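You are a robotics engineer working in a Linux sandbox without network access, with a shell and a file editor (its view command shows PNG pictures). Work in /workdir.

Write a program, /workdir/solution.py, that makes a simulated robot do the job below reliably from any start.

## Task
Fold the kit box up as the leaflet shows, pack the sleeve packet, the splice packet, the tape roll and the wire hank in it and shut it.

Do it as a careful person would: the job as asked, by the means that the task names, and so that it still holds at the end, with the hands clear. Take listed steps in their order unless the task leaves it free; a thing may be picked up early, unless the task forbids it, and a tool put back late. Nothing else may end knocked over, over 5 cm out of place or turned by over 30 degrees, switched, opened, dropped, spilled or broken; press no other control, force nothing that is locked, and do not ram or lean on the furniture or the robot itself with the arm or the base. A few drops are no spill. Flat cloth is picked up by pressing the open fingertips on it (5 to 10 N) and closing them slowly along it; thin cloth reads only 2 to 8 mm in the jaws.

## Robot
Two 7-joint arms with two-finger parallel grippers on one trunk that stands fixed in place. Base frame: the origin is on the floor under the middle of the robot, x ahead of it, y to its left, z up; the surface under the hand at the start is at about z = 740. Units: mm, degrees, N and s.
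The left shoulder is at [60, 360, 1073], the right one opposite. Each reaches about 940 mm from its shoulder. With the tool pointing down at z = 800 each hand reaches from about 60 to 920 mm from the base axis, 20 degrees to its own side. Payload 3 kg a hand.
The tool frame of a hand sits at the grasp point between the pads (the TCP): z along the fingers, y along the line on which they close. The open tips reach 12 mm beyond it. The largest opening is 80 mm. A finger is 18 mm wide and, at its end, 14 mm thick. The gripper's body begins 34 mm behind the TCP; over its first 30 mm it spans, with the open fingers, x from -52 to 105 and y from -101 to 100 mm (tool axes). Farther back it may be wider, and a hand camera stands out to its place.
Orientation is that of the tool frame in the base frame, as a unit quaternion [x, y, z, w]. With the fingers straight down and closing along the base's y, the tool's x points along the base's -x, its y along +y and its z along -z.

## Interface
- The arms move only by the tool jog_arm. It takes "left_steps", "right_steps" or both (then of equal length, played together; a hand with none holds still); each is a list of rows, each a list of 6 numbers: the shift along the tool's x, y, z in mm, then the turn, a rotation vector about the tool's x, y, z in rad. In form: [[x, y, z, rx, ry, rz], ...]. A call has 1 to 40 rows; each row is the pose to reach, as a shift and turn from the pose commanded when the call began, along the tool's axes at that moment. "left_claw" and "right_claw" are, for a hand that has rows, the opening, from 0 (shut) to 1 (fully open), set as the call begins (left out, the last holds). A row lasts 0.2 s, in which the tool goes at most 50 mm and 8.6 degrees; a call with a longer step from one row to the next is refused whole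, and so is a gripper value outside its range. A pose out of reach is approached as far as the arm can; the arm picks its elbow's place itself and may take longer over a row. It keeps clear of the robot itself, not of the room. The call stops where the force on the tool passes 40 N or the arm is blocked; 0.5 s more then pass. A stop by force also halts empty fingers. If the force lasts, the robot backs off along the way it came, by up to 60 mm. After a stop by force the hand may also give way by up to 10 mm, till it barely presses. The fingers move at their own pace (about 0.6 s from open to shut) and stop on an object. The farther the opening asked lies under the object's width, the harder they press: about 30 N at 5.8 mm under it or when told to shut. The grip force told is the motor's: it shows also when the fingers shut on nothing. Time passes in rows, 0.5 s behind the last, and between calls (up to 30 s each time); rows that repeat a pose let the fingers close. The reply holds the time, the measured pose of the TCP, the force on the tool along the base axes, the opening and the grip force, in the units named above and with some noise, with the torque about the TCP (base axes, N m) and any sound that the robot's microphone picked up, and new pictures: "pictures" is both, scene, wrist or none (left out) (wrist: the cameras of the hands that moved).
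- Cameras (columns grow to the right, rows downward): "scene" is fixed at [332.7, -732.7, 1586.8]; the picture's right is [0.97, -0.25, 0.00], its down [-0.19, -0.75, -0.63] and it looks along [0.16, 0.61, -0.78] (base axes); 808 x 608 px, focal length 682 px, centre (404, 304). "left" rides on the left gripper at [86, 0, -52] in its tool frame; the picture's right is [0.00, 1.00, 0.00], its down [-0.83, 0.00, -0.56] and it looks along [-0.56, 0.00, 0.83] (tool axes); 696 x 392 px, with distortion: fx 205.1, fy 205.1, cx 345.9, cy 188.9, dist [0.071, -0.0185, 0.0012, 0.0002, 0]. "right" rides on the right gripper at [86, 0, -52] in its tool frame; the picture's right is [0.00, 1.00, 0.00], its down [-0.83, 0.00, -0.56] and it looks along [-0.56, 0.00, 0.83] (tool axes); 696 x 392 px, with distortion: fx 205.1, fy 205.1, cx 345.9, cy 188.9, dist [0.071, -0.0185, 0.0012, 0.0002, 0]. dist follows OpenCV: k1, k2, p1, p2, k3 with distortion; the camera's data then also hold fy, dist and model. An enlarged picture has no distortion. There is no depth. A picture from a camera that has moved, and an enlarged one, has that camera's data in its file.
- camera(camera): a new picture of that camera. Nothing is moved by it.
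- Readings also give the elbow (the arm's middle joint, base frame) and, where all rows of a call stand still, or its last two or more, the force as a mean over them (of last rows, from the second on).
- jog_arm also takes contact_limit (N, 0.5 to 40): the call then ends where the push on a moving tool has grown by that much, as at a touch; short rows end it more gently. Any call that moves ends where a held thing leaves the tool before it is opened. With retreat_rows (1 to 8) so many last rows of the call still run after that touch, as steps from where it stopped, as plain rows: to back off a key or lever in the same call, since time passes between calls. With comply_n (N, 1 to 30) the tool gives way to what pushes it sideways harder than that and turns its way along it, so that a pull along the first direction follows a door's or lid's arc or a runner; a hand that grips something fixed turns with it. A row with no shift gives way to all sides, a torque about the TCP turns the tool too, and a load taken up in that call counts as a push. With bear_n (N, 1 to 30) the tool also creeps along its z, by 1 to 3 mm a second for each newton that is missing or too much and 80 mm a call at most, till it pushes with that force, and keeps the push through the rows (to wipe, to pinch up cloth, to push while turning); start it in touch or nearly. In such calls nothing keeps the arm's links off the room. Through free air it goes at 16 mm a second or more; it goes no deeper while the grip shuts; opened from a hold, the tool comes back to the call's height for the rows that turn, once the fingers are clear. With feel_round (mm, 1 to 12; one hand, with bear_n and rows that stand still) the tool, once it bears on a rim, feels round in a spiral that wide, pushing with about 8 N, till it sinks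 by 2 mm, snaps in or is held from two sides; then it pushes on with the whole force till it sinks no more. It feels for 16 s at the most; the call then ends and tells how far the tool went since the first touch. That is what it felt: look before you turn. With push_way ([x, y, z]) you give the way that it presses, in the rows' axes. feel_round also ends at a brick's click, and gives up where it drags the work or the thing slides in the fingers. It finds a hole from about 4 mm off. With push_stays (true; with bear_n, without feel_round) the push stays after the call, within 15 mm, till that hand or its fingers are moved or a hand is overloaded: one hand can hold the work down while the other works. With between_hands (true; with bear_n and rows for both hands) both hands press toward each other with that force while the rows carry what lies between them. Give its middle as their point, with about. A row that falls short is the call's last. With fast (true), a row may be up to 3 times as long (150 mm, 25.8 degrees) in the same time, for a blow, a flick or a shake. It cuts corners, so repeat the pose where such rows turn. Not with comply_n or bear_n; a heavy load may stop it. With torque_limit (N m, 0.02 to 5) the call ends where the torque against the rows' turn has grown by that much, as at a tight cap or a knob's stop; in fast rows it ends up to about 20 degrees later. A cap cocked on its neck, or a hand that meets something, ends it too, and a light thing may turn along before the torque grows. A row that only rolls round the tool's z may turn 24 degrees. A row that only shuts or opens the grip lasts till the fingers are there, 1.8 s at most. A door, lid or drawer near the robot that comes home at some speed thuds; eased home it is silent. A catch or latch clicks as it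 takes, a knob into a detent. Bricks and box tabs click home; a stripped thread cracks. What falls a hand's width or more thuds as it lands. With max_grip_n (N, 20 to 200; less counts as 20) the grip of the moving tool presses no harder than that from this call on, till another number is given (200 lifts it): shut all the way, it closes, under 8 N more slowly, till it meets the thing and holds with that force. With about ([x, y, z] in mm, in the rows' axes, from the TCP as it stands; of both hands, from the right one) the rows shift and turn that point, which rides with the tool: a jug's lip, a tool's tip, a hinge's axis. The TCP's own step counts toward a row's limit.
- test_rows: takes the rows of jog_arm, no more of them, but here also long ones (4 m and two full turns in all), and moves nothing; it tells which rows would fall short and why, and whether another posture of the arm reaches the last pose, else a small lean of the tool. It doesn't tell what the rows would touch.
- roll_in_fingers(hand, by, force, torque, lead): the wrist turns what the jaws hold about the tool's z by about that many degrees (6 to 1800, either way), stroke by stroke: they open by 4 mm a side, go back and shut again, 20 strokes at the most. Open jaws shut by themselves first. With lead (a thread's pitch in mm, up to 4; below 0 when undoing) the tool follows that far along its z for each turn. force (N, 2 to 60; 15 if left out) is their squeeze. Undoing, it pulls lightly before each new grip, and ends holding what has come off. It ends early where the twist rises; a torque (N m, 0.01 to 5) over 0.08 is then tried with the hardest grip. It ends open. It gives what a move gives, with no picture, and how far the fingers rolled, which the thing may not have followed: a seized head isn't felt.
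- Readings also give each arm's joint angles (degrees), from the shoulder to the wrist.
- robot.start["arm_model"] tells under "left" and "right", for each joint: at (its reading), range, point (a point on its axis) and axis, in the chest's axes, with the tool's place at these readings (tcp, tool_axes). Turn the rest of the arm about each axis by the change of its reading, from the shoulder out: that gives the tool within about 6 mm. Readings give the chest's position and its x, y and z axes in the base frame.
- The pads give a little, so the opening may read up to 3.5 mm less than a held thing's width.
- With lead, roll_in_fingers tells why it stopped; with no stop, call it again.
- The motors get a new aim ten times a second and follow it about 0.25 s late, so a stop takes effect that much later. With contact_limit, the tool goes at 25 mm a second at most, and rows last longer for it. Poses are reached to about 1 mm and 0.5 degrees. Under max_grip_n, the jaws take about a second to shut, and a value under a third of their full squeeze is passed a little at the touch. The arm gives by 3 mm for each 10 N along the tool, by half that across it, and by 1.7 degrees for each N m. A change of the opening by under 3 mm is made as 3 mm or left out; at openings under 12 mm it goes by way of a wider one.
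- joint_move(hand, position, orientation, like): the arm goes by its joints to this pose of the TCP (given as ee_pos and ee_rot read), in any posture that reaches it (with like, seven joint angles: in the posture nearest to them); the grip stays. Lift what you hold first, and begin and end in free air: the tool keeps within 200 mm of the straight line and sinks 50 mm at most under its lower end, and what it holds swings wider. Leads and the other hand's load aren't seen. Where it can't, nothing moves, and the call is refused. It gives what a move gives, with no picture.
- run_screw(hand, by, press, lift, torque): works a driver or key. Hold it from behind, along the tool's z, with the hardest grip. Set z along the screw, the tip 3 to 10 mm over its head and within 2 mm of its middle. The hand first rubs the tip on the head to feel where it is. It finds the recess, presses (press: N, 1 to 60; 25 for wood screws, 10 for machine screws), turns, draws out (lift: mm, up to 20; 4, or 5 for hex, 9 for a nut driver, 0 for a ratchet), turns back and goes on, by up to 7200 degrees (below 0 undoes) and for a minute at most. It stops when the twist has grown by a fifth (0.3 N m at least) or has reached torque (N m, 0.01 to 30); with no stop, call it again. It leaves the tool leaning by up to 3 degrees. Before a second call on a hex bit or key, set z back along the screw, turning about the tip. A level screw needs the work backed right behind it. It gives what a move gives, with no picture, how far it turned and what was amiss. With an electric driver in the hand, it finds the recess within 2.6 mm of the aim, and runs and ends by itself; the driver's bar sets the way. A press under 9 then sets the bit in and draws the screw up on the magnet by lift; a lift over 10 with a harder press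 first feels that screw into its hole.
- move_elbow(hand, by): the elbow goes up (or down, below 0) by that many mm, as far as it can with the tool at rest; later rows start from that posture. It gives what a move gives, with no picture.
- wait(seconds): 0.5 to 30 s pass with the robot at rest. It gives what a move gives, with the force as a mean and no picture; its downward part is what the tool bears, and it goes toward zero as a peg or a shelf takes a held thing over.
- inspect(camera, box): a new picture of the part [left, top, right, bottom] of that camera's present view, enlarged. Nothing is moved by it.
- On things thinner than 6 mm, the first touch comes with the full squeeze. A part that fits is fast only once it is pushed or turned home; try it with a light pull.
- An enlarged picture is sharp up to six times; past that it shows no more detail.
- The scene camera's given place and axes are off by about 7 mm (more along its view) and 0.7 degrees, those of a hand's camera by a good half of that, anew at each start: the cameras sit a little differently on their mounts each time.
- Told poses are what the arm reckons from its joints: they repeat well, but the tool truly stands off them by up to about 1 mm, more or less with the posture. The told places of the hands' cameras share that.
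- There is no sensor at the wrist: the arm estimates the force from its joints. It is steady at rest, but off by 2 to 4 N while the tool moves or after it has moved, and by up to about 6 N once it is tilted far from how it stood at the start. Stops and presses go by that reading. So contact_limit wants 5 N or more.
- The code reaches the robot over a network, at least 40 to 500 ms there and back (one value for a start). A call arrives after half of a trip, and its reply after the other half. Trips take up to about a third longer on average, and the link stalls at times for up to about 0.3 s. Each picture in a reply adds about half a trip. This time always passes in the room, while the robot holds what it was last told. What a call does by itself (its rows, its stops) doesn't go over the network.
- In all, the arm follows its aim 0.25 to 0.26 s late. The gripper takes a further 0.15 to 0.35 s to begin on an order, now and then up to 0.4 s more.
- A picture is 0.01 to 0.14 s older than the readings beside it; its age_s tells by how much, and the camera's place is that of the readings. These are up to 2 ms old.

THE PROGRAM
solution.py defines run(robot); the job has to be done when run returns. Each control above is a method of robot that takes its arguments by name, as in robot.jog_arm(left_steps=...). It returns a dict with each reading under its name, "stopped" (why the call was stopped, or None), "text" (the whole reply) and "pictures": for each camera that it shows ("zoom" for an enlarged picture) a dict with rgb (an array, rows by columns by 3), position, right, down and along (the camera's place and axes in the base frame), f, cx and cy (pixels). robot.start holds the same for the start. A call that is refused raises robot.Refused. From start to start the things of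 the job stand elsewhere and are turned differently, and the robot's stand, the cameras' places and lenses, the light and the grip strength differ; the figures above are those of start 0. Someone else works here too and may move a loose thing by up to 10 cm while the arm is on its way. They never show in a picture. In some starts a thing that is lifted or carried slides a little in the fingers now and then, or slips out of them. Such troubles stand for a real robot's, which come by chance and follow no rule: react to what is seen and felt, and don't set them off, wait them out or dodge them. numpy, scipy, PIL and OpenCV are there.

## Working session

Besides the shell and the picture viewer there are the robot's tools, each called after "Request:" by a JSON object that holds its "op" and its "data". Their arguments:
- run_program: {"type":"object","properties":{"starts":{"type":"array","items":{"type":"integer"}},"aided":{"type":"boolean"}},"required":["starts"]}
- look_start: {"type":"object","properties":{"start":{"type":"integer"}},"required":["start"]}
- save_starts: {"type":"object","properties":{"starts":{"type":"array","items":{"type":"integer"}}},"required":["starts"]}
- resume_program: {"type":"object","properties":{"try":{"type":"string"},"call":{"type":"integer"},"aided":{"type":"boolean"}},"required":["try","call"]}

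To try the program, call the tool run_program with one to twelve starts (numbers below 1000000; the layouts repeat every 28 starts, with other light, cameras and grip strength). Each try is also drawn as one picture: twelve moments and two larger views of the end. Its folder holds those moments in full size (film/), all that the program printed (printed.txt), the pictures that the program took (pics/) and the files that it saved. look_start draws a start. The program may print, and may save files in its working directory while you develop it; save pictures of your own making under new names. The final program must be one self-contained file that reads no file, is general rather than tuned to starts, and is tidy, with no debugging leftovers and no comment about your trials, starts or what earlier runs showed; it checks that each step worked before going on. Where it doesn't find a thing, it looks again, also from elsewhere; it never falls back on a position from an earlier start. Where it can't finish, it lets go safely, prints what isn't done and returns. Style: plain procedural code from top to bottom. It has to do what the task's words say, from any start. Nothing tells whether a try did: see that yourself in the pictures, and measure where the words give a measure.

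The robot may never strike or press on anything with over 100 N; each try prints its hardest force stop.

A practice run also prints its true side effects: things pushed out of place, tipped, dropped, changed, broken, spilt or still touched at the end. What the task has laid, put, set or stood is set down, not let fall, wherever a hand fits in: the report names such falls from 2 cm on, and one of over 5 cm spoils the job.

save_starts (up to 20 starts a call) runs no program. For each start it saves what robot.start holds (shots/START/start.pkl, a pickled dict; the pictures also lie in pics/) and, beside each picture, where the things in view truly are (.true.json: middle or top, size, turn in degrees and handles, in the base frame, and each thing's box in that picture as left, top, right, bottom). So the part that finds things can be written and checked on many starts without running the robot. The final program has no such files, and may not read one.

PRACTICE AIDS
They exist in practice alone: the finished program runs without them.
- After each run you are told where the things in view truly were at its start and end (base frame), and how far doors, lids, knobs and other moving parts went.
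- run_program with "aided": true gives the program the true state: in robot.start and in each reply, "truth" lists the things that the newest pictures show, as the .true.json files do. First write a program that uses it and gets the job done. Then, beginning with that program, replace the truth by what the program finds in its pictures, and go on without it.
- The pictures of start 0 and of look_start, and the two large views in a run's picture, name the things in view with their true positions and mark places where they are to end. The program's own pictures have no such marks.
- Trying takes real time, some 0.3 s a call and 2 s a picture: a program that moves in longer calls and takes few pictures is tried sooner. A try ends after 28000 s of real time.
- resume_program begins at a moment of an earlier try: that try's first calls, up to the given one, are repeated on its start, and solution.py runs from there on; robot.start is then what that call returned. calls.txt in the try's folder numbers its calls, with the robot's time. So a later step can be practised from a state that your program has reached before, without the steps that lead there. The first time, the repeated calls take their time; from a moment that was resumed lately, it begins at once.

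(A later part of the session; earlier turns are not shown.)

```bash
cd /workdir && ls dev tools runs | head -100
```

```text
dev:
lib.py
st2.py
st3.py
st4.py
st6.py
st8.py

runs:
003_start12
004_start13
005_start10
006_start21
007_start21
008_start22
009_start22
010_start22
011_start22
012_start21
013_start21
014_start21
015_start21
016_start21
017_start21
018_start21
019_start22
020_start22
021_start22
022_start22
023_start22
024_start22
025_start21
025_start22
026_start10
026_start22
027_start22
028_start10
029_start10
030_start10
031_start10
032_start10
033_start10
034_start10
035_start10
036_start10
037_start10
038_start10
039_start10
040_start10
041_start10
042_start10
043_start10
044_start10
045_start10

tools:
dry.py
geo.py
go.sh
handv.py
mk.sh
mock.py
ov.py
rect.py
sheet.py
top.py
```

```bash
cd /workdir && cat dev/lib.py dev/st2.py dev/st3.py
```

```text
import numpy as np, pickle, cv2
from PIL import Image
from scipy.spatial.transform import Rotation as Rot
S = dict(robot=None, last=None, cmd={}, truth={})
HANDS=('left','right')
def rot(axis,deg):
    a={'x':[1,0,0],'y':[0,1,0],'z':[0,0,1]}.get(axis) if isinstance(axis,str) else axis
    a=np.array(a,float)
    return Rot.from_rotvec(a/np.linalg.norm(a)*np.radians(deg)).as_matrix()
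DOWN=np.diag([-1.,1,-1])
def note(r):
    if 'left_ee_pos' in r: S['last']=r
    for t in r.get('truth') or []: S['truth'][t['name'].replace('kit box ','')]=dict(t,t=S['last']['time_s'])
    return r
def measured(h):
    r=S['last']; return np.array(r[h+'_ee_pos'],float),Rot.from_quat(r[h+'_ee_rot']).as_matrix()
def sync(*hs):
    for h in hs or HANDS: S['cmd'][h]=measured(h)
def begin(robot):
    S['robot']=robot; note(robot.start)
    if S['last'] is None: note(robot.wait(seconds=0.5))
    sync()
def between(a,b,t):
    rv=Rot.from_matrix(a[1].T@b[1]).as_rotvec()
    return a[0]+(b[0]-a[0])*t, a[1]@Rot.from_rotvec(rv*t).as_matrix()
def ang(a,b): return np.degrees(Rot.from_matrix(a.T@b).magnitude())
def dense(paths,mm,deg):
    n=max(len(p) for p in paths.values()); out={h:[] for h in paths}; cur={h:S['cmd'][h] for h in paths}
    for i in range(n):
        nxt={h:paths[h][min(i,len(paths[h])-1)] for h in paths}
        k=max(1,*[int(np.ceil(max(np.linalg.norm(nxt[h][0]-cur[h][0])/mm,ang(cur[h][1],nxt[h][1])/deg)-1e-6)) for h in paths])
        for h in paths: out[h]+=[between(cur[h],nxt[h],(j+1)/k) for j in range(k)]
        cur=nxt
    return out
def rows_of(h,poses):
    p0,R0=S['cmd'][h]
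    return [[float(x) for x in np.r_[R0.T@(p-p0),Rot.from_matrix(R0.T@R).as_rotvec()]] for p,R in poses]
def move(paths,mm=40,deg=8,claw=None,**kw):
    d=dense(paths,mm,deg); pics=kw.pop('pictures',None); n=len(next(iter(d.values()))); i=0
    while i<n:
        a=dict(kw)
        for h in d:
            a[h+'_steps']=rows_of(h,d[h][i:i+40])
            if claw and h in claw: a[h+'_claw']=claw[h]/80.
        if pics and i+40>=n: a['pictures']=pics
        r=note(S['robot'].jog_arm(**a))
        for h in d: S['cmd'][h]=d[h][i:i+40][-1]
        for k in r:
            if 'out of reach' in k: print('  SHORT',k[:6],r[k]); sync(k.split()[0])
        for l in r['text'].split('\n'):
            if any(x in l for x in ('click','thud','sound','micro')): print('  SOUND',l[:90])
        if r['stopped']:
            print('  STOP',r['stopped'][:70])
            if 'left the tool' in r['stopped']:
                sync(*d); j=min(n-1,i+int(r['stopped'].split('row ')[1].split()[0].strip(':,'))-1) if 'row ' in r['stopped'] else n-1
                d=dense({h:d[h][j:] for h in d},mm,deg); n=len(next(iter(d.values()))); i=0; continue
            sync(*(HANDS if 'measured' in r['stopped'] else d)); break
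        i+=40
    return r
def box_frame():
    t=S['truth']['kit box']; T=S['truth']
    yaw=t['yaw']
    c=np.array(t['centre']); c[2]=740
    return c,rot('z',yaw)
def W(p,R=None):
    c,B=S['box']; p=c+B@np.array(p,float)
    return p if R is None else (p,B@R)
def inbox(p):
    c,B=S['box']; return B.T@(np.array(p)-c)
SHORT={'left side':'Ls','right side':'Rs','left front ear':'Lf','right front ear':'Rf','left back ear':'Lb','right back ear':'Rb','front wall':'F','wall top':'T','inner wall':'I','back wall':'B','lid':'Lid','left lid wing':'Lw','right lid wing':'Rw','lid flap':'Fl'}
def show(tag='',hands=HANDS):
    r=S['last']; T=S['truth']; o='%s t=%.0f '%(tag,r['time_s'])
    o+=' '.join('%s=%.0f'%(v,T[k]['now']) for k,v in SHORT.items() if k in T and T[k]['t']==r['time_s'] and abs(T[k]['now']-S.setdefault('seen',{}).get(k,0))>=0.5 and not S['seen'].update({k:T[k]['now']}))
    if 'kit box' in T and 'box' in S: o+=' box%s y%.0f t%.0f'%(inbox(T['kit box']['centre']).round().astype(int).tolist(),T['kit box']['yaw'],T['kit box']['tilt'])
    for h in hands:
        if 'box' in S:
            p,R=measured(h)
            o+=' |%s %s F%s w%.0f'%(h[0],inbox(p+12*R[:,2]).round(1).tolist(),(S['box'][1].T@r[h+'_wrist_force']).round(1).tolist(),r[h+'_gripper_width'])
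    print(o)
def snap(name,cam='scene',at=None,half=200):
    rb=S['robot']
    if at is None: r=note(rb.camera(camera=cam)); p=r['pictures'][cam]
    else:
        if 'scene' not in S: S['scene']=(rb.start.get('pictures') or {}).get('scene') or rb.camera(camera='scene')['pictures']['scene']
        c=S['scene']; d=np.array(at)-c['position']; z=d@c['along']; u=d@c['right']/z*c['f']+c['cx']; v=d@c['down']/z*c['f']+c['cy']; w=half/z*c['f']
        r=note(rb.inspect(camera='scene',box=[int(max(0,u-w)),int(max(0,v-.75*w)),int(min(808,u+w)),int(min(608,v+.75*w))])); p=r['pictures']['zoom']
    S['n']=S.get('n',0)+1
    Image.fromarray(p['rgb']).save('s%02d_%s.png'%(S['n'],name))
    return p
def at(p,R,off=(0,0,12)):
    """pose (base) that puts tool point off at box point p"""
    return W(np.array(p,float)-R@np.array(off,float),R)
def hold(h,n=2): return [S['cmd'][h]]*n
def tip(h,off=(0,0,12)):
    p,R=measured(h); return inbox(p+R@np.array(off,float))
def force(h): return S['box'][1].T@np.array(S['last'][h+'_wrist_force'])
def up(*hs,dz=80):
    return move({h:[(S['cmd'][h][0]+[0,0,dz],S['cmd'][h][1])] for h in hs})
def wait(t):
    while t>0: note(S['robot'].wait(seconds=min(30,max(.5,t)))); t-=30
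F,K='right','left'
RF=rot('z',90)@DOWN; RK=rot('z',-90)@DOWN; RA={F:RF,K:RK}; SY={F:-1,K:1}
def cs(d): return np.cos(np.radians(d)),np.sin(np.radians(d))
def press(h,xy,R,z0=3,want=22,off=(0,0,12)):
    """put the fingertips on the card and lean on it"""
    z=z0-min((R@np.array([sx*9,0,0]))[2] for sx in (-1,1))
    move({h:[at((*xy,z+3.5),R,off)]*2},mm=15); f0=force(h)[2]; z-=want*.2
    for i in range(5):
        move({h:[at((*xy,z),R,off)]},mm=1)
        f=force(h)[2]-f0
        if f>want-2.5: break
        z-=min(4,(want-f)*.35)
    print('press %d %.0f'%(i,f),end=' ')
def pad(R,d,w=80):
    """tool offset of the pad's lower edge on side d"""
    return (0,np.sign(R[:,1]@d)*w/2,12)
def follow(h,R,off,pts,way,want,f0,push=3.):
    """carry an edge along pts, pushing on it along way"""
    way=np.array(way,float); log=[]
    for i,p in enumerate(pts):
        for k in range(4):
            move({h:[at(p+push*way,R,off)]},mm=2 if i<2 else 6)
            f=-(force(h)-f0)@way; push+=np.clip((want-f)*.7,-2,4); log.append('%.0f'%f)
            if f>want-(1.5 if i==0 else 3.5): break
        else: print('lost',i,*log); return None
    d=(tip(h,off)-p)@way; print('follow',*log,'push %.1f d %.1f'%(push,d))
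    return d
def lever(s,h,o,ph0,top,sep):
    """hand h lifts the edge on side s, o pins the opposite wall"""
    R=rot('y',2.4*s)@RA[h]; y=15+sep/2*SY[h]; off=pad(R,[s,0,0])
    Ro=rot('x',-12*SY[o])@RA[o]; po=(-s*126,15+sep/2*SY[o])
    P=lambda *xz:{h:[at((s*x,y,z),R,off) for x,z in xz]}
    move({**P((152,50)),o:[at((*po,50),Ro)]},claw={h:80,o:0})
    press(o,po,Ro,want=22)
    move(P((152,6),(152,6)),mm=20); sync(h); f0=force(h)
    move(P((150,.2)),mm=1.5)
    follow(h,R,off,[np.array([s*(-91.5+236.5*cs(p+ph0)[0]),y,.2+236*(cs(p+ph0)[1]-cs(ph0)[1])]) for p in (0,1.5,5,10,16,23,top)],[-s,0,0],7,f0)
    move(P(*[(-91.5+229*cs(p)[0],236*cs(p)[1]) for p in (24,17,10)],(158,38),(158,90)),mm=10)
    move({o:[(S['cmd'][o][0]+[0,0,30],S['cmd'][o][1])]},mm=5); up(o,dz=40); sync(o); show('off',[])
def wall_pt(s,y,ph,al,push=0):
    """pad's lower edge for a wall at this angle, the pad leaning out by al degrees"""
    c,n=cs(ph); ca,sa=cs(al)
    if ph<90-al:
        x,z=53.5*c+1.5*n,1.5+53.5*n-1.5*c; e=min(4+max(0,ph-35)*.25,12,(z-14.5*sa)/ca); x,z=x-sa*e-push,z-ca*e
    else: x,z=41.5*c+(1.5-push)*n,1.5+41.5*n-(1.5-push)*c
    return np.array([s*(91.5+x),y,z])
def wall_path(s,R,y,phis,al=15): return [at(wall_pt(s,y,ph,al,push),R,pad(R,[s,0,0])) for ph,push in phis]
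def fold_side(s,h):
    al=7; R=rot('y',al*s)@RA[h]; y=42*SY[h]; off=pad(R,[s,0,0])
    move({h:[at((s*152,y,70),R,off),at((s*152,y,8),R,off),at((s*152,y,8),R,off)]},mm=25,claw={h:80}); sync(h); f0=force(h)
    move({h:[at((s*150,y,1.5),R,off)]},mm=1.5)
    d=follow(h,R,off,[wall_pt(s,y,p,al) for p in (6,11,17,24,32,42)],[-s,0,0],10,f0)
    if d is None: d=0
    move({h:wall_path(s,R,y,[(p,d+2) for p in (52,62,72,82,90)],al)},mm=6)
    move({h:wall_path(s,R,y,[(p,0) for p in (80,65,50,40)]+[(40,-12)],al)+[at((s*148,y,75),R,off)]},mm=12); show('rest',[])
def overbend(s,h,top,t):
    R=rot('y',15*s)@RA[h]; y=55; off=pad(R,[s,0,0])
    move({h:[at((s*145,y,75),R,off)]+wall_path(s,R,y,[(40,-10)])},mm=25,claw={h:80})
    for tt in t:
        move({h:wall_path(s,R,y,[(p,2) for p in (45,58,72,85,98,110,120,130,top)])},mm=6); show('top',[h])
        wait(tt)
        move({h:wall_path(s,R,y,[(p,0) for p in (125,110,95,80,65,55)])},mm=10); show('rest after %d'%tt,[])
    move({h:wall_path(s,R,y,[(55,-8)])+[at((s*130,y,80),R,off)]},mm=15)
def stage2a():
    move({K:[at((100,150,200),RK)],F:[at((-100,-150,200),RF)]})
    lever(1,K,F,0,30,48); S['box']=box_frame()
    if S['truth']['left side']['now']<5: return
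    lever(-1,F,K,2.5,32,95); S['box']=box_frame()
    return S['truth']['right side']['now']>5
def stage2b():
    Ro=rot('x',-14)@RK
    move({K:[at((14,45,60),Ro)],F:[at((-120,-60,70),RF)]},claw={K:80,F:80})
    press(K,(14,45),Ro,want=22)
    fold_side(-1,F); S['box']=box_frame()
    move({F:[at((-60,-90,90),RF),at((60,-90,90),RF)]})
    up(K,dz=25); sync(K); press(K,(-14,45),Ro,want=22)
    fold_side(1,F); up(K,dz=80); sync(); S['box']=box_frame()
def stage2c():
    Ro=rot('x',-14)@RK
    move({K:[at((0,175,70),Ro)]}); press(K,(0,175),Ro,want=22)
    overbend(1,F,139,(10,)); S['box']=box_frame()
    overbend(-1,F,144,(10,)); up(K,dz=80); sync(); show('2c')
def ear(s,e,h,top,t):
    """s: side, e: -1 front / +1 back. The fingers pinch the ear and turn it round its crease"""
    def pose(a,z=34):
        c,n=cs(a)
        return at((s*(92.5-45*n),e*(93.2+45*c),z),rot('z',s*e*(a-90))@DOWN)
    move({h:[pose(0,80)]},claw={h:50}); move({h:[pose(0)]},mm=20)
    move({h:hold(h,1)},claw={h:0},max_grip_n=20); show('pinch',[h]); print(S['last'][h+'_grasp_force'])
    move({h:[pose(a) for a in list(range(15,top,15))+[top]]},deg=7.5); show('top',[h]); wait(t)
    move({h:[pose(a) for a in (135,120,105,90)]})
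    move({h:hold(h,4)+[pose(90,80)]},claw={h:30},mm=15); show('rest',[])
def stage3():
    Ro=rot('x',-14)@RK
    move({K:[at((0,175,70),Ro)]}); press(K,(0,175),Ro,want=18)
    ear(1,-1,F,148,6); ear(-1,-1,F,152,6); up(K,dz=80); sync(); S['box']=box_frame()
    Ro=rot('x',14)@RF
    move({F:[at((0,-175,80),Ro)]},claw={F:80}); press(F,(0,-175),Ro,want=18)
    ear(1,1,K,148,6); ear(-1,1,K,152,6); up(F,dz=80); sync(); show('3')
```

```bash
cd /workdir && cat dev/st4.py dev/st6.py dev/st8.py; cat tools/go.sh tools/dry.py
```

```text
def carry(h,poses,off,way,want,f0,push=3.):
    """carry an edge along poses, pushing on it along way"""
    way=np.array(way,float); log=[]
    for i,(p,R) in enumerate(poses):
        for k in range(4):
            move({h:[at(p+push*way,R,off)]},mm=2 if i<1 else 6,deg=3)
            f=-(force(h)-f0)@way; push+=np.clip((want-f)*.7,-2,4); log.append('%.0f'%f)
            if f>want-(1.5 if i==0 else 3.5): break
        else: print('lost',i,*log); return None
    d=(tip(h,off)-p)@way; print('carry',*log,'push %.1f d %.1f'%(push,d))
    return d
def chain_pt(ph,r=112):
    c,n=cs(ph)
    return np.array([0,-96.6-r*c-1.5*n,.2+r*n-min(ph/20,1)*1.5*c])
def stage4():
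    Ro=rot('x',-14)@RK; w=50; R=DOWN; off=(0,w/2+14.5,12); Rl=lambda a:rot('x',a)@DOWN
    move({K:[at((0,175,70),Ro)],F:[at((0,-216,70),R,off)]},claw={K:80,F:w}); press(K,(0,175),Ro,want=20)
    move({F:[at((0,-216,6),R,off)]*2},mm=20); sync(F); f0=force(F)
    move({F:[at((0,-214,.2),R,off)]},mm=1.5)
    d=carry(F,[(chain_pt(p,r),Rl(a)) for p,r,a in ((0,112,0),(3,112,3),(9,112,11),(17,111,21))],off,[0,1,0],5.5,f0)
    if d is None: return
    P=lambda *pra:[at(chain_pt(p,r),Rl(a),off) for p,r,a in pra]
    move({F:P((28,108.5-d,33),(40,108-d,35),(50,107-d,28),(60,106-d,20))},mm=6); show('60',[F])
    move({F:P((45,110,30),(30,112,25),(17,116,15),(8,116,8),(8,113,8),(14,106,15))},mm=10); show('under',[F])
    def over(t,r):
        c,n=cs(t); return (0,-96.6+r*n-1.5*c,54.5+r*c+1.5*n)
    move({F:P((25,100,26),(38,98,33),(50,98,35),(60,98,35),(70,98,30),(80,98,25),(90,97,20))},mm=8); show('90',[F])
    move({F:[at(over(t,r),Rl(a),off) for t,r,a in ((22,45,15),(45,46,10),(60,48,10),(75,52,10))]},mm=6); show('over',[F])
    back=lambda w:(0,-w/2,12)
    move({F:[at((0,-99,53),Rl(10),back(50))]},mm=3); show('slid',[F])
    for z,a,w in ((50,8,46),(46,4,44),(40,0,42),(28,0,36),(20,0,28),(16,0,19)):
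        move({F:[at((0,-100.5+(50-z)*.06,z),Rl(a),back(w))]*2},mm=4,claw={F:w}); show('in%d'%z,[F])
        if force(F)[2]>25: up(F,K); return
    move({F:[at((0,-93.2,14.5),R)]*3},mm=3,claw={F:0},max_grip_n=30); show('pinch',[F]); print([k for k in S['last'] if k[:4] not in ('left','righ')]); snap('pinch',at=W((0,-90,50)),half=150)
    move({F:hold(F,4)+[at((0,-93.2,90),R)]},claw={F:30},mm=15); up(K); sync(); show('4'); snap('end',at=W((0,-50,50)),half=150)
def tilted(t):
    """rotation and shift of the tray tipped up on its front edge"""
    T=rot('x',t); e=np.array([0,-98.1,0]); return T,e-T@e
def front_pose(t,dz=0):
    T,o=tilted(t); return at(o+T@[0,-93.3,34]+[0,0,dz],T@DOWN)
def flap_pose(b,a,r=20,t=0):
    T,o=tilted(t)
    return at(o+T@(np.array([0,96.6,1.5])+rot('x',b)@[0,236,0]+rot('x',b+a)@[0,r,0]),rot('x',t+b+a-90)@DOWN)
def stage6():
    move({F:[front_pose(0,60),front_pose(0)]},claw={F:40},mm=25)
    move({F:hold(F,1)},claw={F:0},max_grip_n=200); show('front',[F])
    move({K:[at((0,330,250),DOWN),flap_pose(-5,0,100,30)]},claw={K:76})
    move({F:[front_pose(t) for t in (10,20,30)]},deg=2.5); show('tilt',[F])
    move({K:[flap_pose(-5,0,20,30)]},mm=20); move({K:hold(K,1)},claw={K:0},max_grip_n=200); show('pinch',[K])
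    u=np.linspace(0,1,9)[1:]
    move({K:[flap_pose(-5+95*x,0,20+x,30-30*x) for x in u],F:[front_pose(30-30*x,-4*x) for x in u]},mm=15); show('90',[K,F]); wait(5)
    move({K:[flap_pose(b,0) for b in (80,70,60,52)]},mm=15)
    move({K:hold(K,4)+[flap_pose(52,0,85)]},claw={K:70},mm=20); show('rest',[])
    return True
def twist_wing(s,B=51,top=102):
    L=rot('x',B-90); o=np.array([0,96.6,1.5])
    def pose(a,back=0):
        T=L@rot('z',-s*a); R=T@rot('y',35 if s>0 else -10)@DOWN
        return at(o+L@[s*87,0,201]+T@[28 if s>0 else -36,0,0]-back*R[:,2],R)
    move({K:[at(o+L@[s*110,0,320],L@DOWN),pose(0,55)]},claw={K:70}); move({K:[pose(0)]},mm=20)
    move({K:hold(K,1)},claw={K:0},max_grip_n=200); show('pinch',[K])
    move({K:[pose(a) for a in np.linspace(0,top,8)]},deg=7.5); show('top',[K,F]); wait(3)
    move({K:[pose(a) for a in (85,70,58)]})
    move({K:hold(K,4)+[pose(58,55),at(o+L@[s*110,0,320],L@DOWN)]},claw={K:30},mm=20); show('rest',[])
def flap(B=50):
    def pose(b,a,r=20):
        return at(np.array([0,96.6,1.5])+rot('x',b)@[0,236,0]+rot('x',b+a)@[0,r,0],rot('x',b+a-90)@DOWN)
    move({K:[pose(B,0,75)]},claw={K:70}); move({K:[pose(B,0)]},mm=20)
    move({K:hold(K,1)},claw={K:0}); show('pinch',[K])
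    move({K:[pose(B*(1-t)+t,100*t) for t in np.linspace(0,1,8)]},mm=12); show('flat',[K,F])
    move({F:hold(F,4)+[at((0,-93,100),DOWN)]},claw={F:40},mm=15); sync(F)
    Ro=rot('x',12)@RF
    move({F:[at((0,60,130),Ro),at((0,168,100),Ro),at((0,168,40),Ro)]},claw={F:80}); press(F,(0,168),Ro,want=24)
    move({K:[pose(1,a) for a in (85,70,58)]}); move({K:hold(K,4)+[pose(1,58,80)]},claw={K:30},mm=15); show('rest',[])
def face_pt(s,y,ph,x0,r):
    c,n=cs(ph); return np.array([s*(x0+r*c+1.5*n),y,1.5+r*n-1.5*c])
def over_wing(s,top=156,y=285):
    Rl=lambda a:rot('y',a*s)@RK; off=pad(RK,[s,0,0]); P=lambda *pa:[at(face_pt(s,y,p,87,36),Rl(a),off) for p,a in pa]
    move({K:[at((s*130,y,z),Rl(10),off) for z in (75,26)]},claw={K:80},mm=25)
    move({K:P((50,10),(65,10),(80,10),(95,12),(110,15),(125,18),(140,18),(top,18))},mm=5); show('top',[K]); wait(5)
    move({K:P((135,18),(110,15),(85,10),(65,10))+[at((s*110,y,75),Rl(10),off)]},mm=10); show('rest',[])
def turn_box(deg):
    p,R=S['cmd'][F]; Z=rot('z',deg); c,B=S['box']
    move({F:[(p+[0,0,4.5],R),(p+[0,0,4.5],Z@R),(p,Z@R)]},mm=1.5,deg=2.5); S['box']=(p+Z@(c-p),Z@B); show('turned',[F])
def lid_angle():
    if hasattr(S['robot'],'camera'): note(S['robot'].camera(camera='scene')); note(S['robot'].camera(camera='right')); show('lid',[])
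    else: return 36
    return S['truth']['back wall']['now']+.75*S['truth']['lid']['now']
def stage7():
    twist_wing(1,lid_angle()); turn_box(-20); twist_wing(-1,lid_angle()); turn_box(20); flap(lid_angle()); over_wing(1); over_wing(-1); up(K); move({F:[at((0,160,30),rot('x',12)@RF),at((0,120,110),rot('x',12)@RF)]},mm=8); sync(); show('7',[])
def lid_pt(b,l,r,out=1.5):
    """point on the lid's outer face, r from its crease"""
    return np.array([0,96.6,1.5])+rot('x',b)@[0,53,0]+rot('x',b+l)@[0,r,-out]
def flap_pt(l,a,r):
    return lid_pt(90,l,183.1,0)+rot('x',90+l+a)@[0,r,-1.5]
def look(tag,hands=()):
    if hasattr(S['robot'],'camera'):
        snap(tag,at=W((0,20,80)),half=260)
    show(tag,hands)
def stage8():
    Ro=rot('x',25)@RF
    move({F:[at((0,-86,100),Ro)],K:[at((0,380,130),DOWN),flap_pose(2,58,75)]},claw={F:50,K:50}); press(F,(0,-86),Ro,z0=56,want=12)
    move({K:[flap_pose(2,58,22)]},mm=20); move({K:hold(K,1)},claw={K:0},max_grip_n=200); show('pinch',[K])
    move({K:[flap_pose(b,58-b*.15,22) for b in (15,30,45,60,72)]},mm=15); show('up',[K])
    back=lambda w:(0,w/2,12); Rl=lambda a:rot('x',-a)@DOWN
    p,R=flap_pose(72,47.2,22); move({K:[(p-R[:,1]*y,R) for y in (0,0,0,12,25,38)]},claw={K:80})
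    move({K:[at(lid_pt(72,0,200,1.5),Rl(5),back(80)),at(lid_pt(72,0,188,5),Rl(20),back(80)),at(lid_pt(80,3,168),Rl(20),back(80))]},mm=8,deg=6); look('behind',[K])
    move({K:[at(lid_pt(90,l,165),Rl(25),back(80)) for l in (8,20,32,45)]},mm=12); look('135',[K,F])
    move({F:[at((0,-90,70),Ro),at((0,-190,80),rot('x',30)@RF)]},mm=15); sync(F)
    move({K:[at(lid_pt(90,l,165),Rl(30),back(80)) for l in (55,65,74)]},mm=10); look('165',[K])
def stage8b():
    Rf=lambda a:rot('x',a)@RF; e=(-9,0,12); Rk=rot('x',-10)@RK
    move({F:[at(flap_pt(74,58,26)+d,Rf(35),e) for d in ([-25,0,0],)[:0]+([0,-25,8],[0,0,0],[0,3,-4])]},mm=10); look('F on',[F])
    p,R=S['cmd'][K]
    move({K:[(p+[0,10,40],R),at((0,150,170),Rk,e),at((0,135,40),Rk,e)]},claw={K:80},mm=25); look('K off',[F])
    move({K:[at((0,96,40),Rk,e)]},mm=6); look('back',[K,F])
    move({F:[at(flap_pt(l,a,26)+[0,d,0],Rf(t),e) for l,a,d,t in ((73,75,2,28),(73,90,5,20),(74,102,7,15))]},mm=4); look('tuck',[K,F])
    move({F:[at(flap_pt(78.5,102,26)+[0,7,0],Rf(15),e)]},mm=3); show('in',[K,F])
    move({F:[at((0,-110,72),Rf(15),e),at((0,-110,125),Rf(10),e)]},mm=8); look('free',[K])
    move({F:[at((0,-60,125),RF),at((0,-60,62),RF)]},mm=6); show('down',[F]); press(F,(0,-60),RF,z0=56,want=15); show('pressed',[F])
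    p,R=S['cmd'][K]; move({K:[(p+[0,40,0],R),(p+[0,100,120],R)]},mm=20); move({F:[at((0,-60,80),RF),at((0,-250,160),RF)]},mm=20); wait(5); look('end')
#!/bin/bash
# usage: go.sh 'python statements'
cd /workdir
(cat dev/st[0-9].py; echo "def run(robot):
    begin(robot); note(robot.camera(camera='scene')); note(robot.camera(camera='left')); note(robot.camera(camera='right')); S['box']=box_frame()
    $1") | tools/mk.sh
import sys,re,numpy as np
sys.path.insert(0,'/workdir/tools'); import mock
src=open('/workdir/solution.py').read(); g={}; exec(src,g)
bx=float(sys.argv[1]); m=mock.Mock(); m.bx=bx
g['begin'](m); B=(np.array([bx,float(__import__('os').environ.get('BY',-70)),740.]),np.eye(3)); g['S']['box']=B; g['box_frame']=lambda:B
g['show']=lambda tag='',h=None: m.report(tag); g['snap']=lambda *a,**k:None
import collections; g['S']['truth']=collections.defaultdict(lambda:{'now':50})
g['press']=lambda h,xy,R,z0=3,**k: g['move']({h:[g['at']((*xy,z0+2),R)]})
g['carry']=lambda h,poses,off,*a,**k: g['move']({h:[g['at'](p,R,off) for p,R in poses]}) and 0
for st in sys.argv[2:]: eval(st,g)
```

```bash
cd /workdir && cat tools/mock.py tools/sheet.py; ls runs/045_start10 runs/045_start10/film; ls view
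```

```text
import pickle,numpy as np,sys
from scipy.spatial.transform import Rotation as Rot
from scipy.spatial import cKDTree
ST=pickle.load(open('/workdir/shots/0/start.pkl','rb')); AM=ST['arm_model']; CH=np.array([0,0,1073.])
def fk(h,q):
    m=AM[h]; R=np.eye(3); t=np.zeros(3); P=[];A=[]
    for i in range(7):
        p=np.array(m['point'][i]); a=np.array(m['axis'][i]); P.append(R@p+t+CH); A.append(R@a)
        Ri=Rot.from_rotvec(a*np.radians(q[i]-m['at'][i])).as_matrix(); t=R@(p-Ri@p)+t; R=R@Ri
    return R@m['tcp']+t+CH, R@np.array(m['tool_axes']).T, np.array(P),np.array(A)
def ik(h,q,p,R):
    q=np.array(q,float); lim=np.array(AM[h]['range']); home=np.array([0,0,0,125,0,55,0.])
    for it in range(30):
        p0,R0,P,A=fk(h,q); e=np.r_[(p-p0)/1000,Rot.from_matrix(R@R0.T).as_rotvec()]
        if it>0 and np.abs(e).max()<2e-4: break
        J=np.r_[np.cross(A,(p0-P)/1000).T,A.T]; Ji=J.T@np.linalg.inv(J@J.T+1e-4*np.eye(6))
        d=Ji@e
        if it==0: d+=(np.eye(7)-Ji@J)@(np.radians(home-q)*[1,1,1,1,1,1,0.3])*.05
        q=np.clip(q+np.degrees(d)*min(1,.3/max(1e-9,np.abs(d).max())),lim[:,0]+2,lim[:,1]-2)
    return q,np.linalg.norm(e[:3])*1000+np.degrees(np.linalg.norm(e[3:]))
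def grid(x,y,z,s=10):
    g=[np.linspace(a,b,max(2,int((b-a)/s)+1)) for a,b in (x,y,z)]; G=np.stack(np.meshgrid(*g,indexing='ij'),-1); m=np.ones(G.shape[:3],bool); m[1:-1,1:-1,1:-1]=0
    return G[m]
def cyl(p,a,t0,t1,r,s=12):
    u=np.cross(a,[.3,.5,.81]);u/=np.linalg.norm(u);v=np.cross(a,u); out=[]
    for t in np.linspace(t0,t1,max(2,int(abs(t1-t0)/s))):
        for rr in ([r] if t not in (t0,t1) else [r*.9,r*.6,r*.3]):
            th=np.linspace(0,6.283,int(6.283*rr/s)+2); out.append(p+a*t+rr*(np.outer(np.cos(th),u)+np.outer(np.sin(th),v)))
    return np.vstack(out)
b=grid((-1,1),(-101,101),(-105,-34)); b[:,0]*=np.interp(b[:,2],[-105,-34],[30,19])
HANDP={'body':b,'cam':np.vstack([grid((68,107),(-14,14),(-74,-36)),grid((30,70),(-6,6),(-95,-65))]),'black':grid((-52,-30),(-14,14),(-80,-42)),
 'l7':np.vstack([cyl(np.zeros(3),np.array([0,0,1.]),-290,-105,45),grid((-38,38),(-88,-40),(-145,-110))])}
SG={"left":1,"right":-1}
def parts(h,q,w):
    p,R,P,A=fk(h,q); o={k:v@R.T+p for k,v in HANDP.items()}
    f=np.vstack([grid((-9,9),(w/2,w/2+14.5),(-5,12),6),grid((-10,10),(w/2,w/2+26),(-34,-15),6)]); o['fing']=np.vstack([f,f*[1,-1,1]])@R.T+p
    a6=A[5]*SG[h]; a5=A[4]*np.sign(A[4]@(P[4]-P[3])); r=P[6]-P[5]; r-=A[6]*(r@A[6]); r/=np.linalg.norm(r)
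    o['l6']=np.vstack([cyl(P[5],a6,-45,50,50),cyl(P[5]+r*88,a6,0,80,42)])
    o['l5']=np.vstack([cyl(P[5],a6,-115,-45,46),cyl(P[5]-a6*78,a5,-170,0,35),cyl(P[5],a5,-384,-190,58)])
    o['elbow']=cyl(P[3],A[3],-100,100,58)
    return o
def gap(q,w):
    L=parts('left',q['left'],w['left']);Rr=parts('right',q['right'],w['right'])
    la=np.vstack(list(L.values()));ra=np.vstack(list(Rr.values()));ln=np.repeat(list(L),[len(v) for v in L.values()]);rn=np.repeat(list(Rr),[len(v) for v in Rr.values()])
    d,i=cKDTree(la).query(ra,distance_upper_bound=80); j=d.argmin()
    al=np.vstack([la[ln!='fing'],ra[rn!='fing']])
    return (d[j],ln[i[j]]+'/'+rn[j]) if np.isfinite(d[j]) else (80,''), al[:,2].min()-740, (np.vstack([la,ra])@[1,0,-.65]).max()+.65*740
class Mock:
    class Refused(Exception): pass
    def __init__(s):
        s.q={h:np.array(AM[h]['at']) for h in AM}; s.w={h:80 for h in AM}; s.cmd={h:fk(h,s.q[h])[:2] for h in AM}; s.t=0; s.start=s.read(); s.reset()
    def reset(s): s.st=dict(gap=(99,''),low=999,err=0,lim=(999,''),far=0)
    def report(s,n): 
        t=s.st; print('%s: g%.0f %s low%.0f%s%s X%.0f'%(n,t['gap'][0],t['gap'][1] if t['gap'][0]<20 else '',t['low'],' ERR%.0f'%t['err'] if t['err']>1 else '',' lim%.0f%s'%t['lim'] if t['lim'][0]<15 else '',t['far']-s.bx),end=' | '); s.reset()
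    def read(s):
        r={'stopped':None,'text':'','time_s':s.t,'pictures':{}}
        for h in AM:
            p,R=s.cmd[h]; r.update({h+'_ee_pos':p.tolist(),h+'_ee_rot':Rot.from_matrix(R).as_quat().tolist(),h+'_wrist_force':[0,0,0],h+'_gripper_width':s.w[h],h+'_joint angles':s.q[h].tolist(),h+'_grasp_force':0})
        return r
    def wait(s,seconds): s.t+=seconds; return s.read()
    def jog_arm(s,**k):
        c0=dict(s.cmd); hs=[h for h in AM if h+'_steps' in k]; n=len(k[hs[0]+'_steps']); s.t+=.2*n+.8; s.calls=getattr(s,'calls',0)+1
        for h in hs:
            if h+'_claw' in k: s.w[h]=80*k[h+'_claw']
        for i in range(n):
            for h in hs:
                r=np.array(k[h+'_steps'][i]); p,R=c0[h]; new=(p+R@r[:3],R@Rot.from_rotvec(r[3:]).as_matrix())
                assert np.linalg.norm(new[0]-s.cmd[h][0])<=50.01
                s.cmd[h]=new; s.q[h],e=ik(h,s.q[h],*new); s.st['err']=max(s.st['err'],e)
                lim=np.array(AM[h]['range']); m=np.minimum(s.q[h]-lim[:,0],lim[:,1]-s.q[h]); s.st['lim']=min(s.st['lim'],(m.min(),'%s%d'%(h[0],m.argmin()+1)))
            if i%3==0 or i==n-1:
                g,low,far=gap(s.q,s.w); s.st['gap']=min(s.st['gap'],(g[0],g[1]+'@%d.%d'%(s.calls,i))); s.st['low']=min(s.st['low'],low); s.st['far']=max(s.st['far'],far)
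        return s.read()
if __name__=='__main__':
    q={'left':[31.8, 86.9, 35.2, 25.9, -37.4, 72.0, 33.1],'right':[18.2, 24.8, 7.6, 146.3, -19.8, 9.7, 58.3]}
    print(gap(q,{'left':80,'right':80}))
    for h in q:
        p,R,_,_=fk(h,q[h]); q0=np.array(AM[h]['at']); p0,R0,_,_=fk(h,q0)
        for t in np.linspace(0,1,20): q0,e=ik(h,q0,p0+(p-p0)*t,R0@Rot.from_rotvec(t*Rot.from_matrix(R0.T@R).as_rotvec()).as_matrix())
        print(p.round(),q0.round())
import sys,glob,os,numpy as np,cv2
from PIL import Image
# usage: sheet.py [run prefix|last] [glob] [cols] [width]
run=sys.argv[1] if len(sys.argv)>1 else 'last'
d=sorted(glob.glob('/workdir/runs/*'),key=os.path.getmtime)[-1] if run=='last' else glob.glob('/workdir/runs/%s*'%run)[0]
fs=[]
for g in (sys.argv[2] if len(sys.argv)>2 else 's[0-9]*.png').split(','): fs+=sorted(glob.glob(d+'/'+g))
cols=int(sys.argv[3]) if len(sys.argv)>3 else 3; w=int(sys.argv[4]) if len(sys.argv)>4 else 500
I=[]
for f in fs:
    im=Image.open(f).convert('RGB'); a=np.array(im.resize((w,int(w*im.height/im.width)),Image.LANCZOS))
    cv2.putText(a,os.path.basename(f)[:-4],(3,14),0,.5,(255,255,0),1); I.append(a)
h=max(a.shape[0] for a in I); I=[np.pad(a,((0,h-a.shape[0]),(0,0),(0,0))) for a in I]
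while len(I)%cols: I.append(0*I[0])
Image.fromarray(np.vstack([np.hstack(I[i:i+cols]) for i in range(0,len(I),cols)])).save('/workdir/view/s.png'); print(d,len(fs))
runs/045_start10:
calls.txt
film
film.png
pics
printed.txt
solution.py

runs/045_start10/film:
00_368s.png
01_390s.png
02_404s.png
03_405s.png
04_429s.png
05_430s.png
06_430s.png
07_452s.png
08_453s.png
09_477s.png
10_503s.png
11_523s.png
blank.png
leaf.png
ov0.png
ov12.png
ov18.png
ov24.png
ov6.png
rect.png
s.png
```

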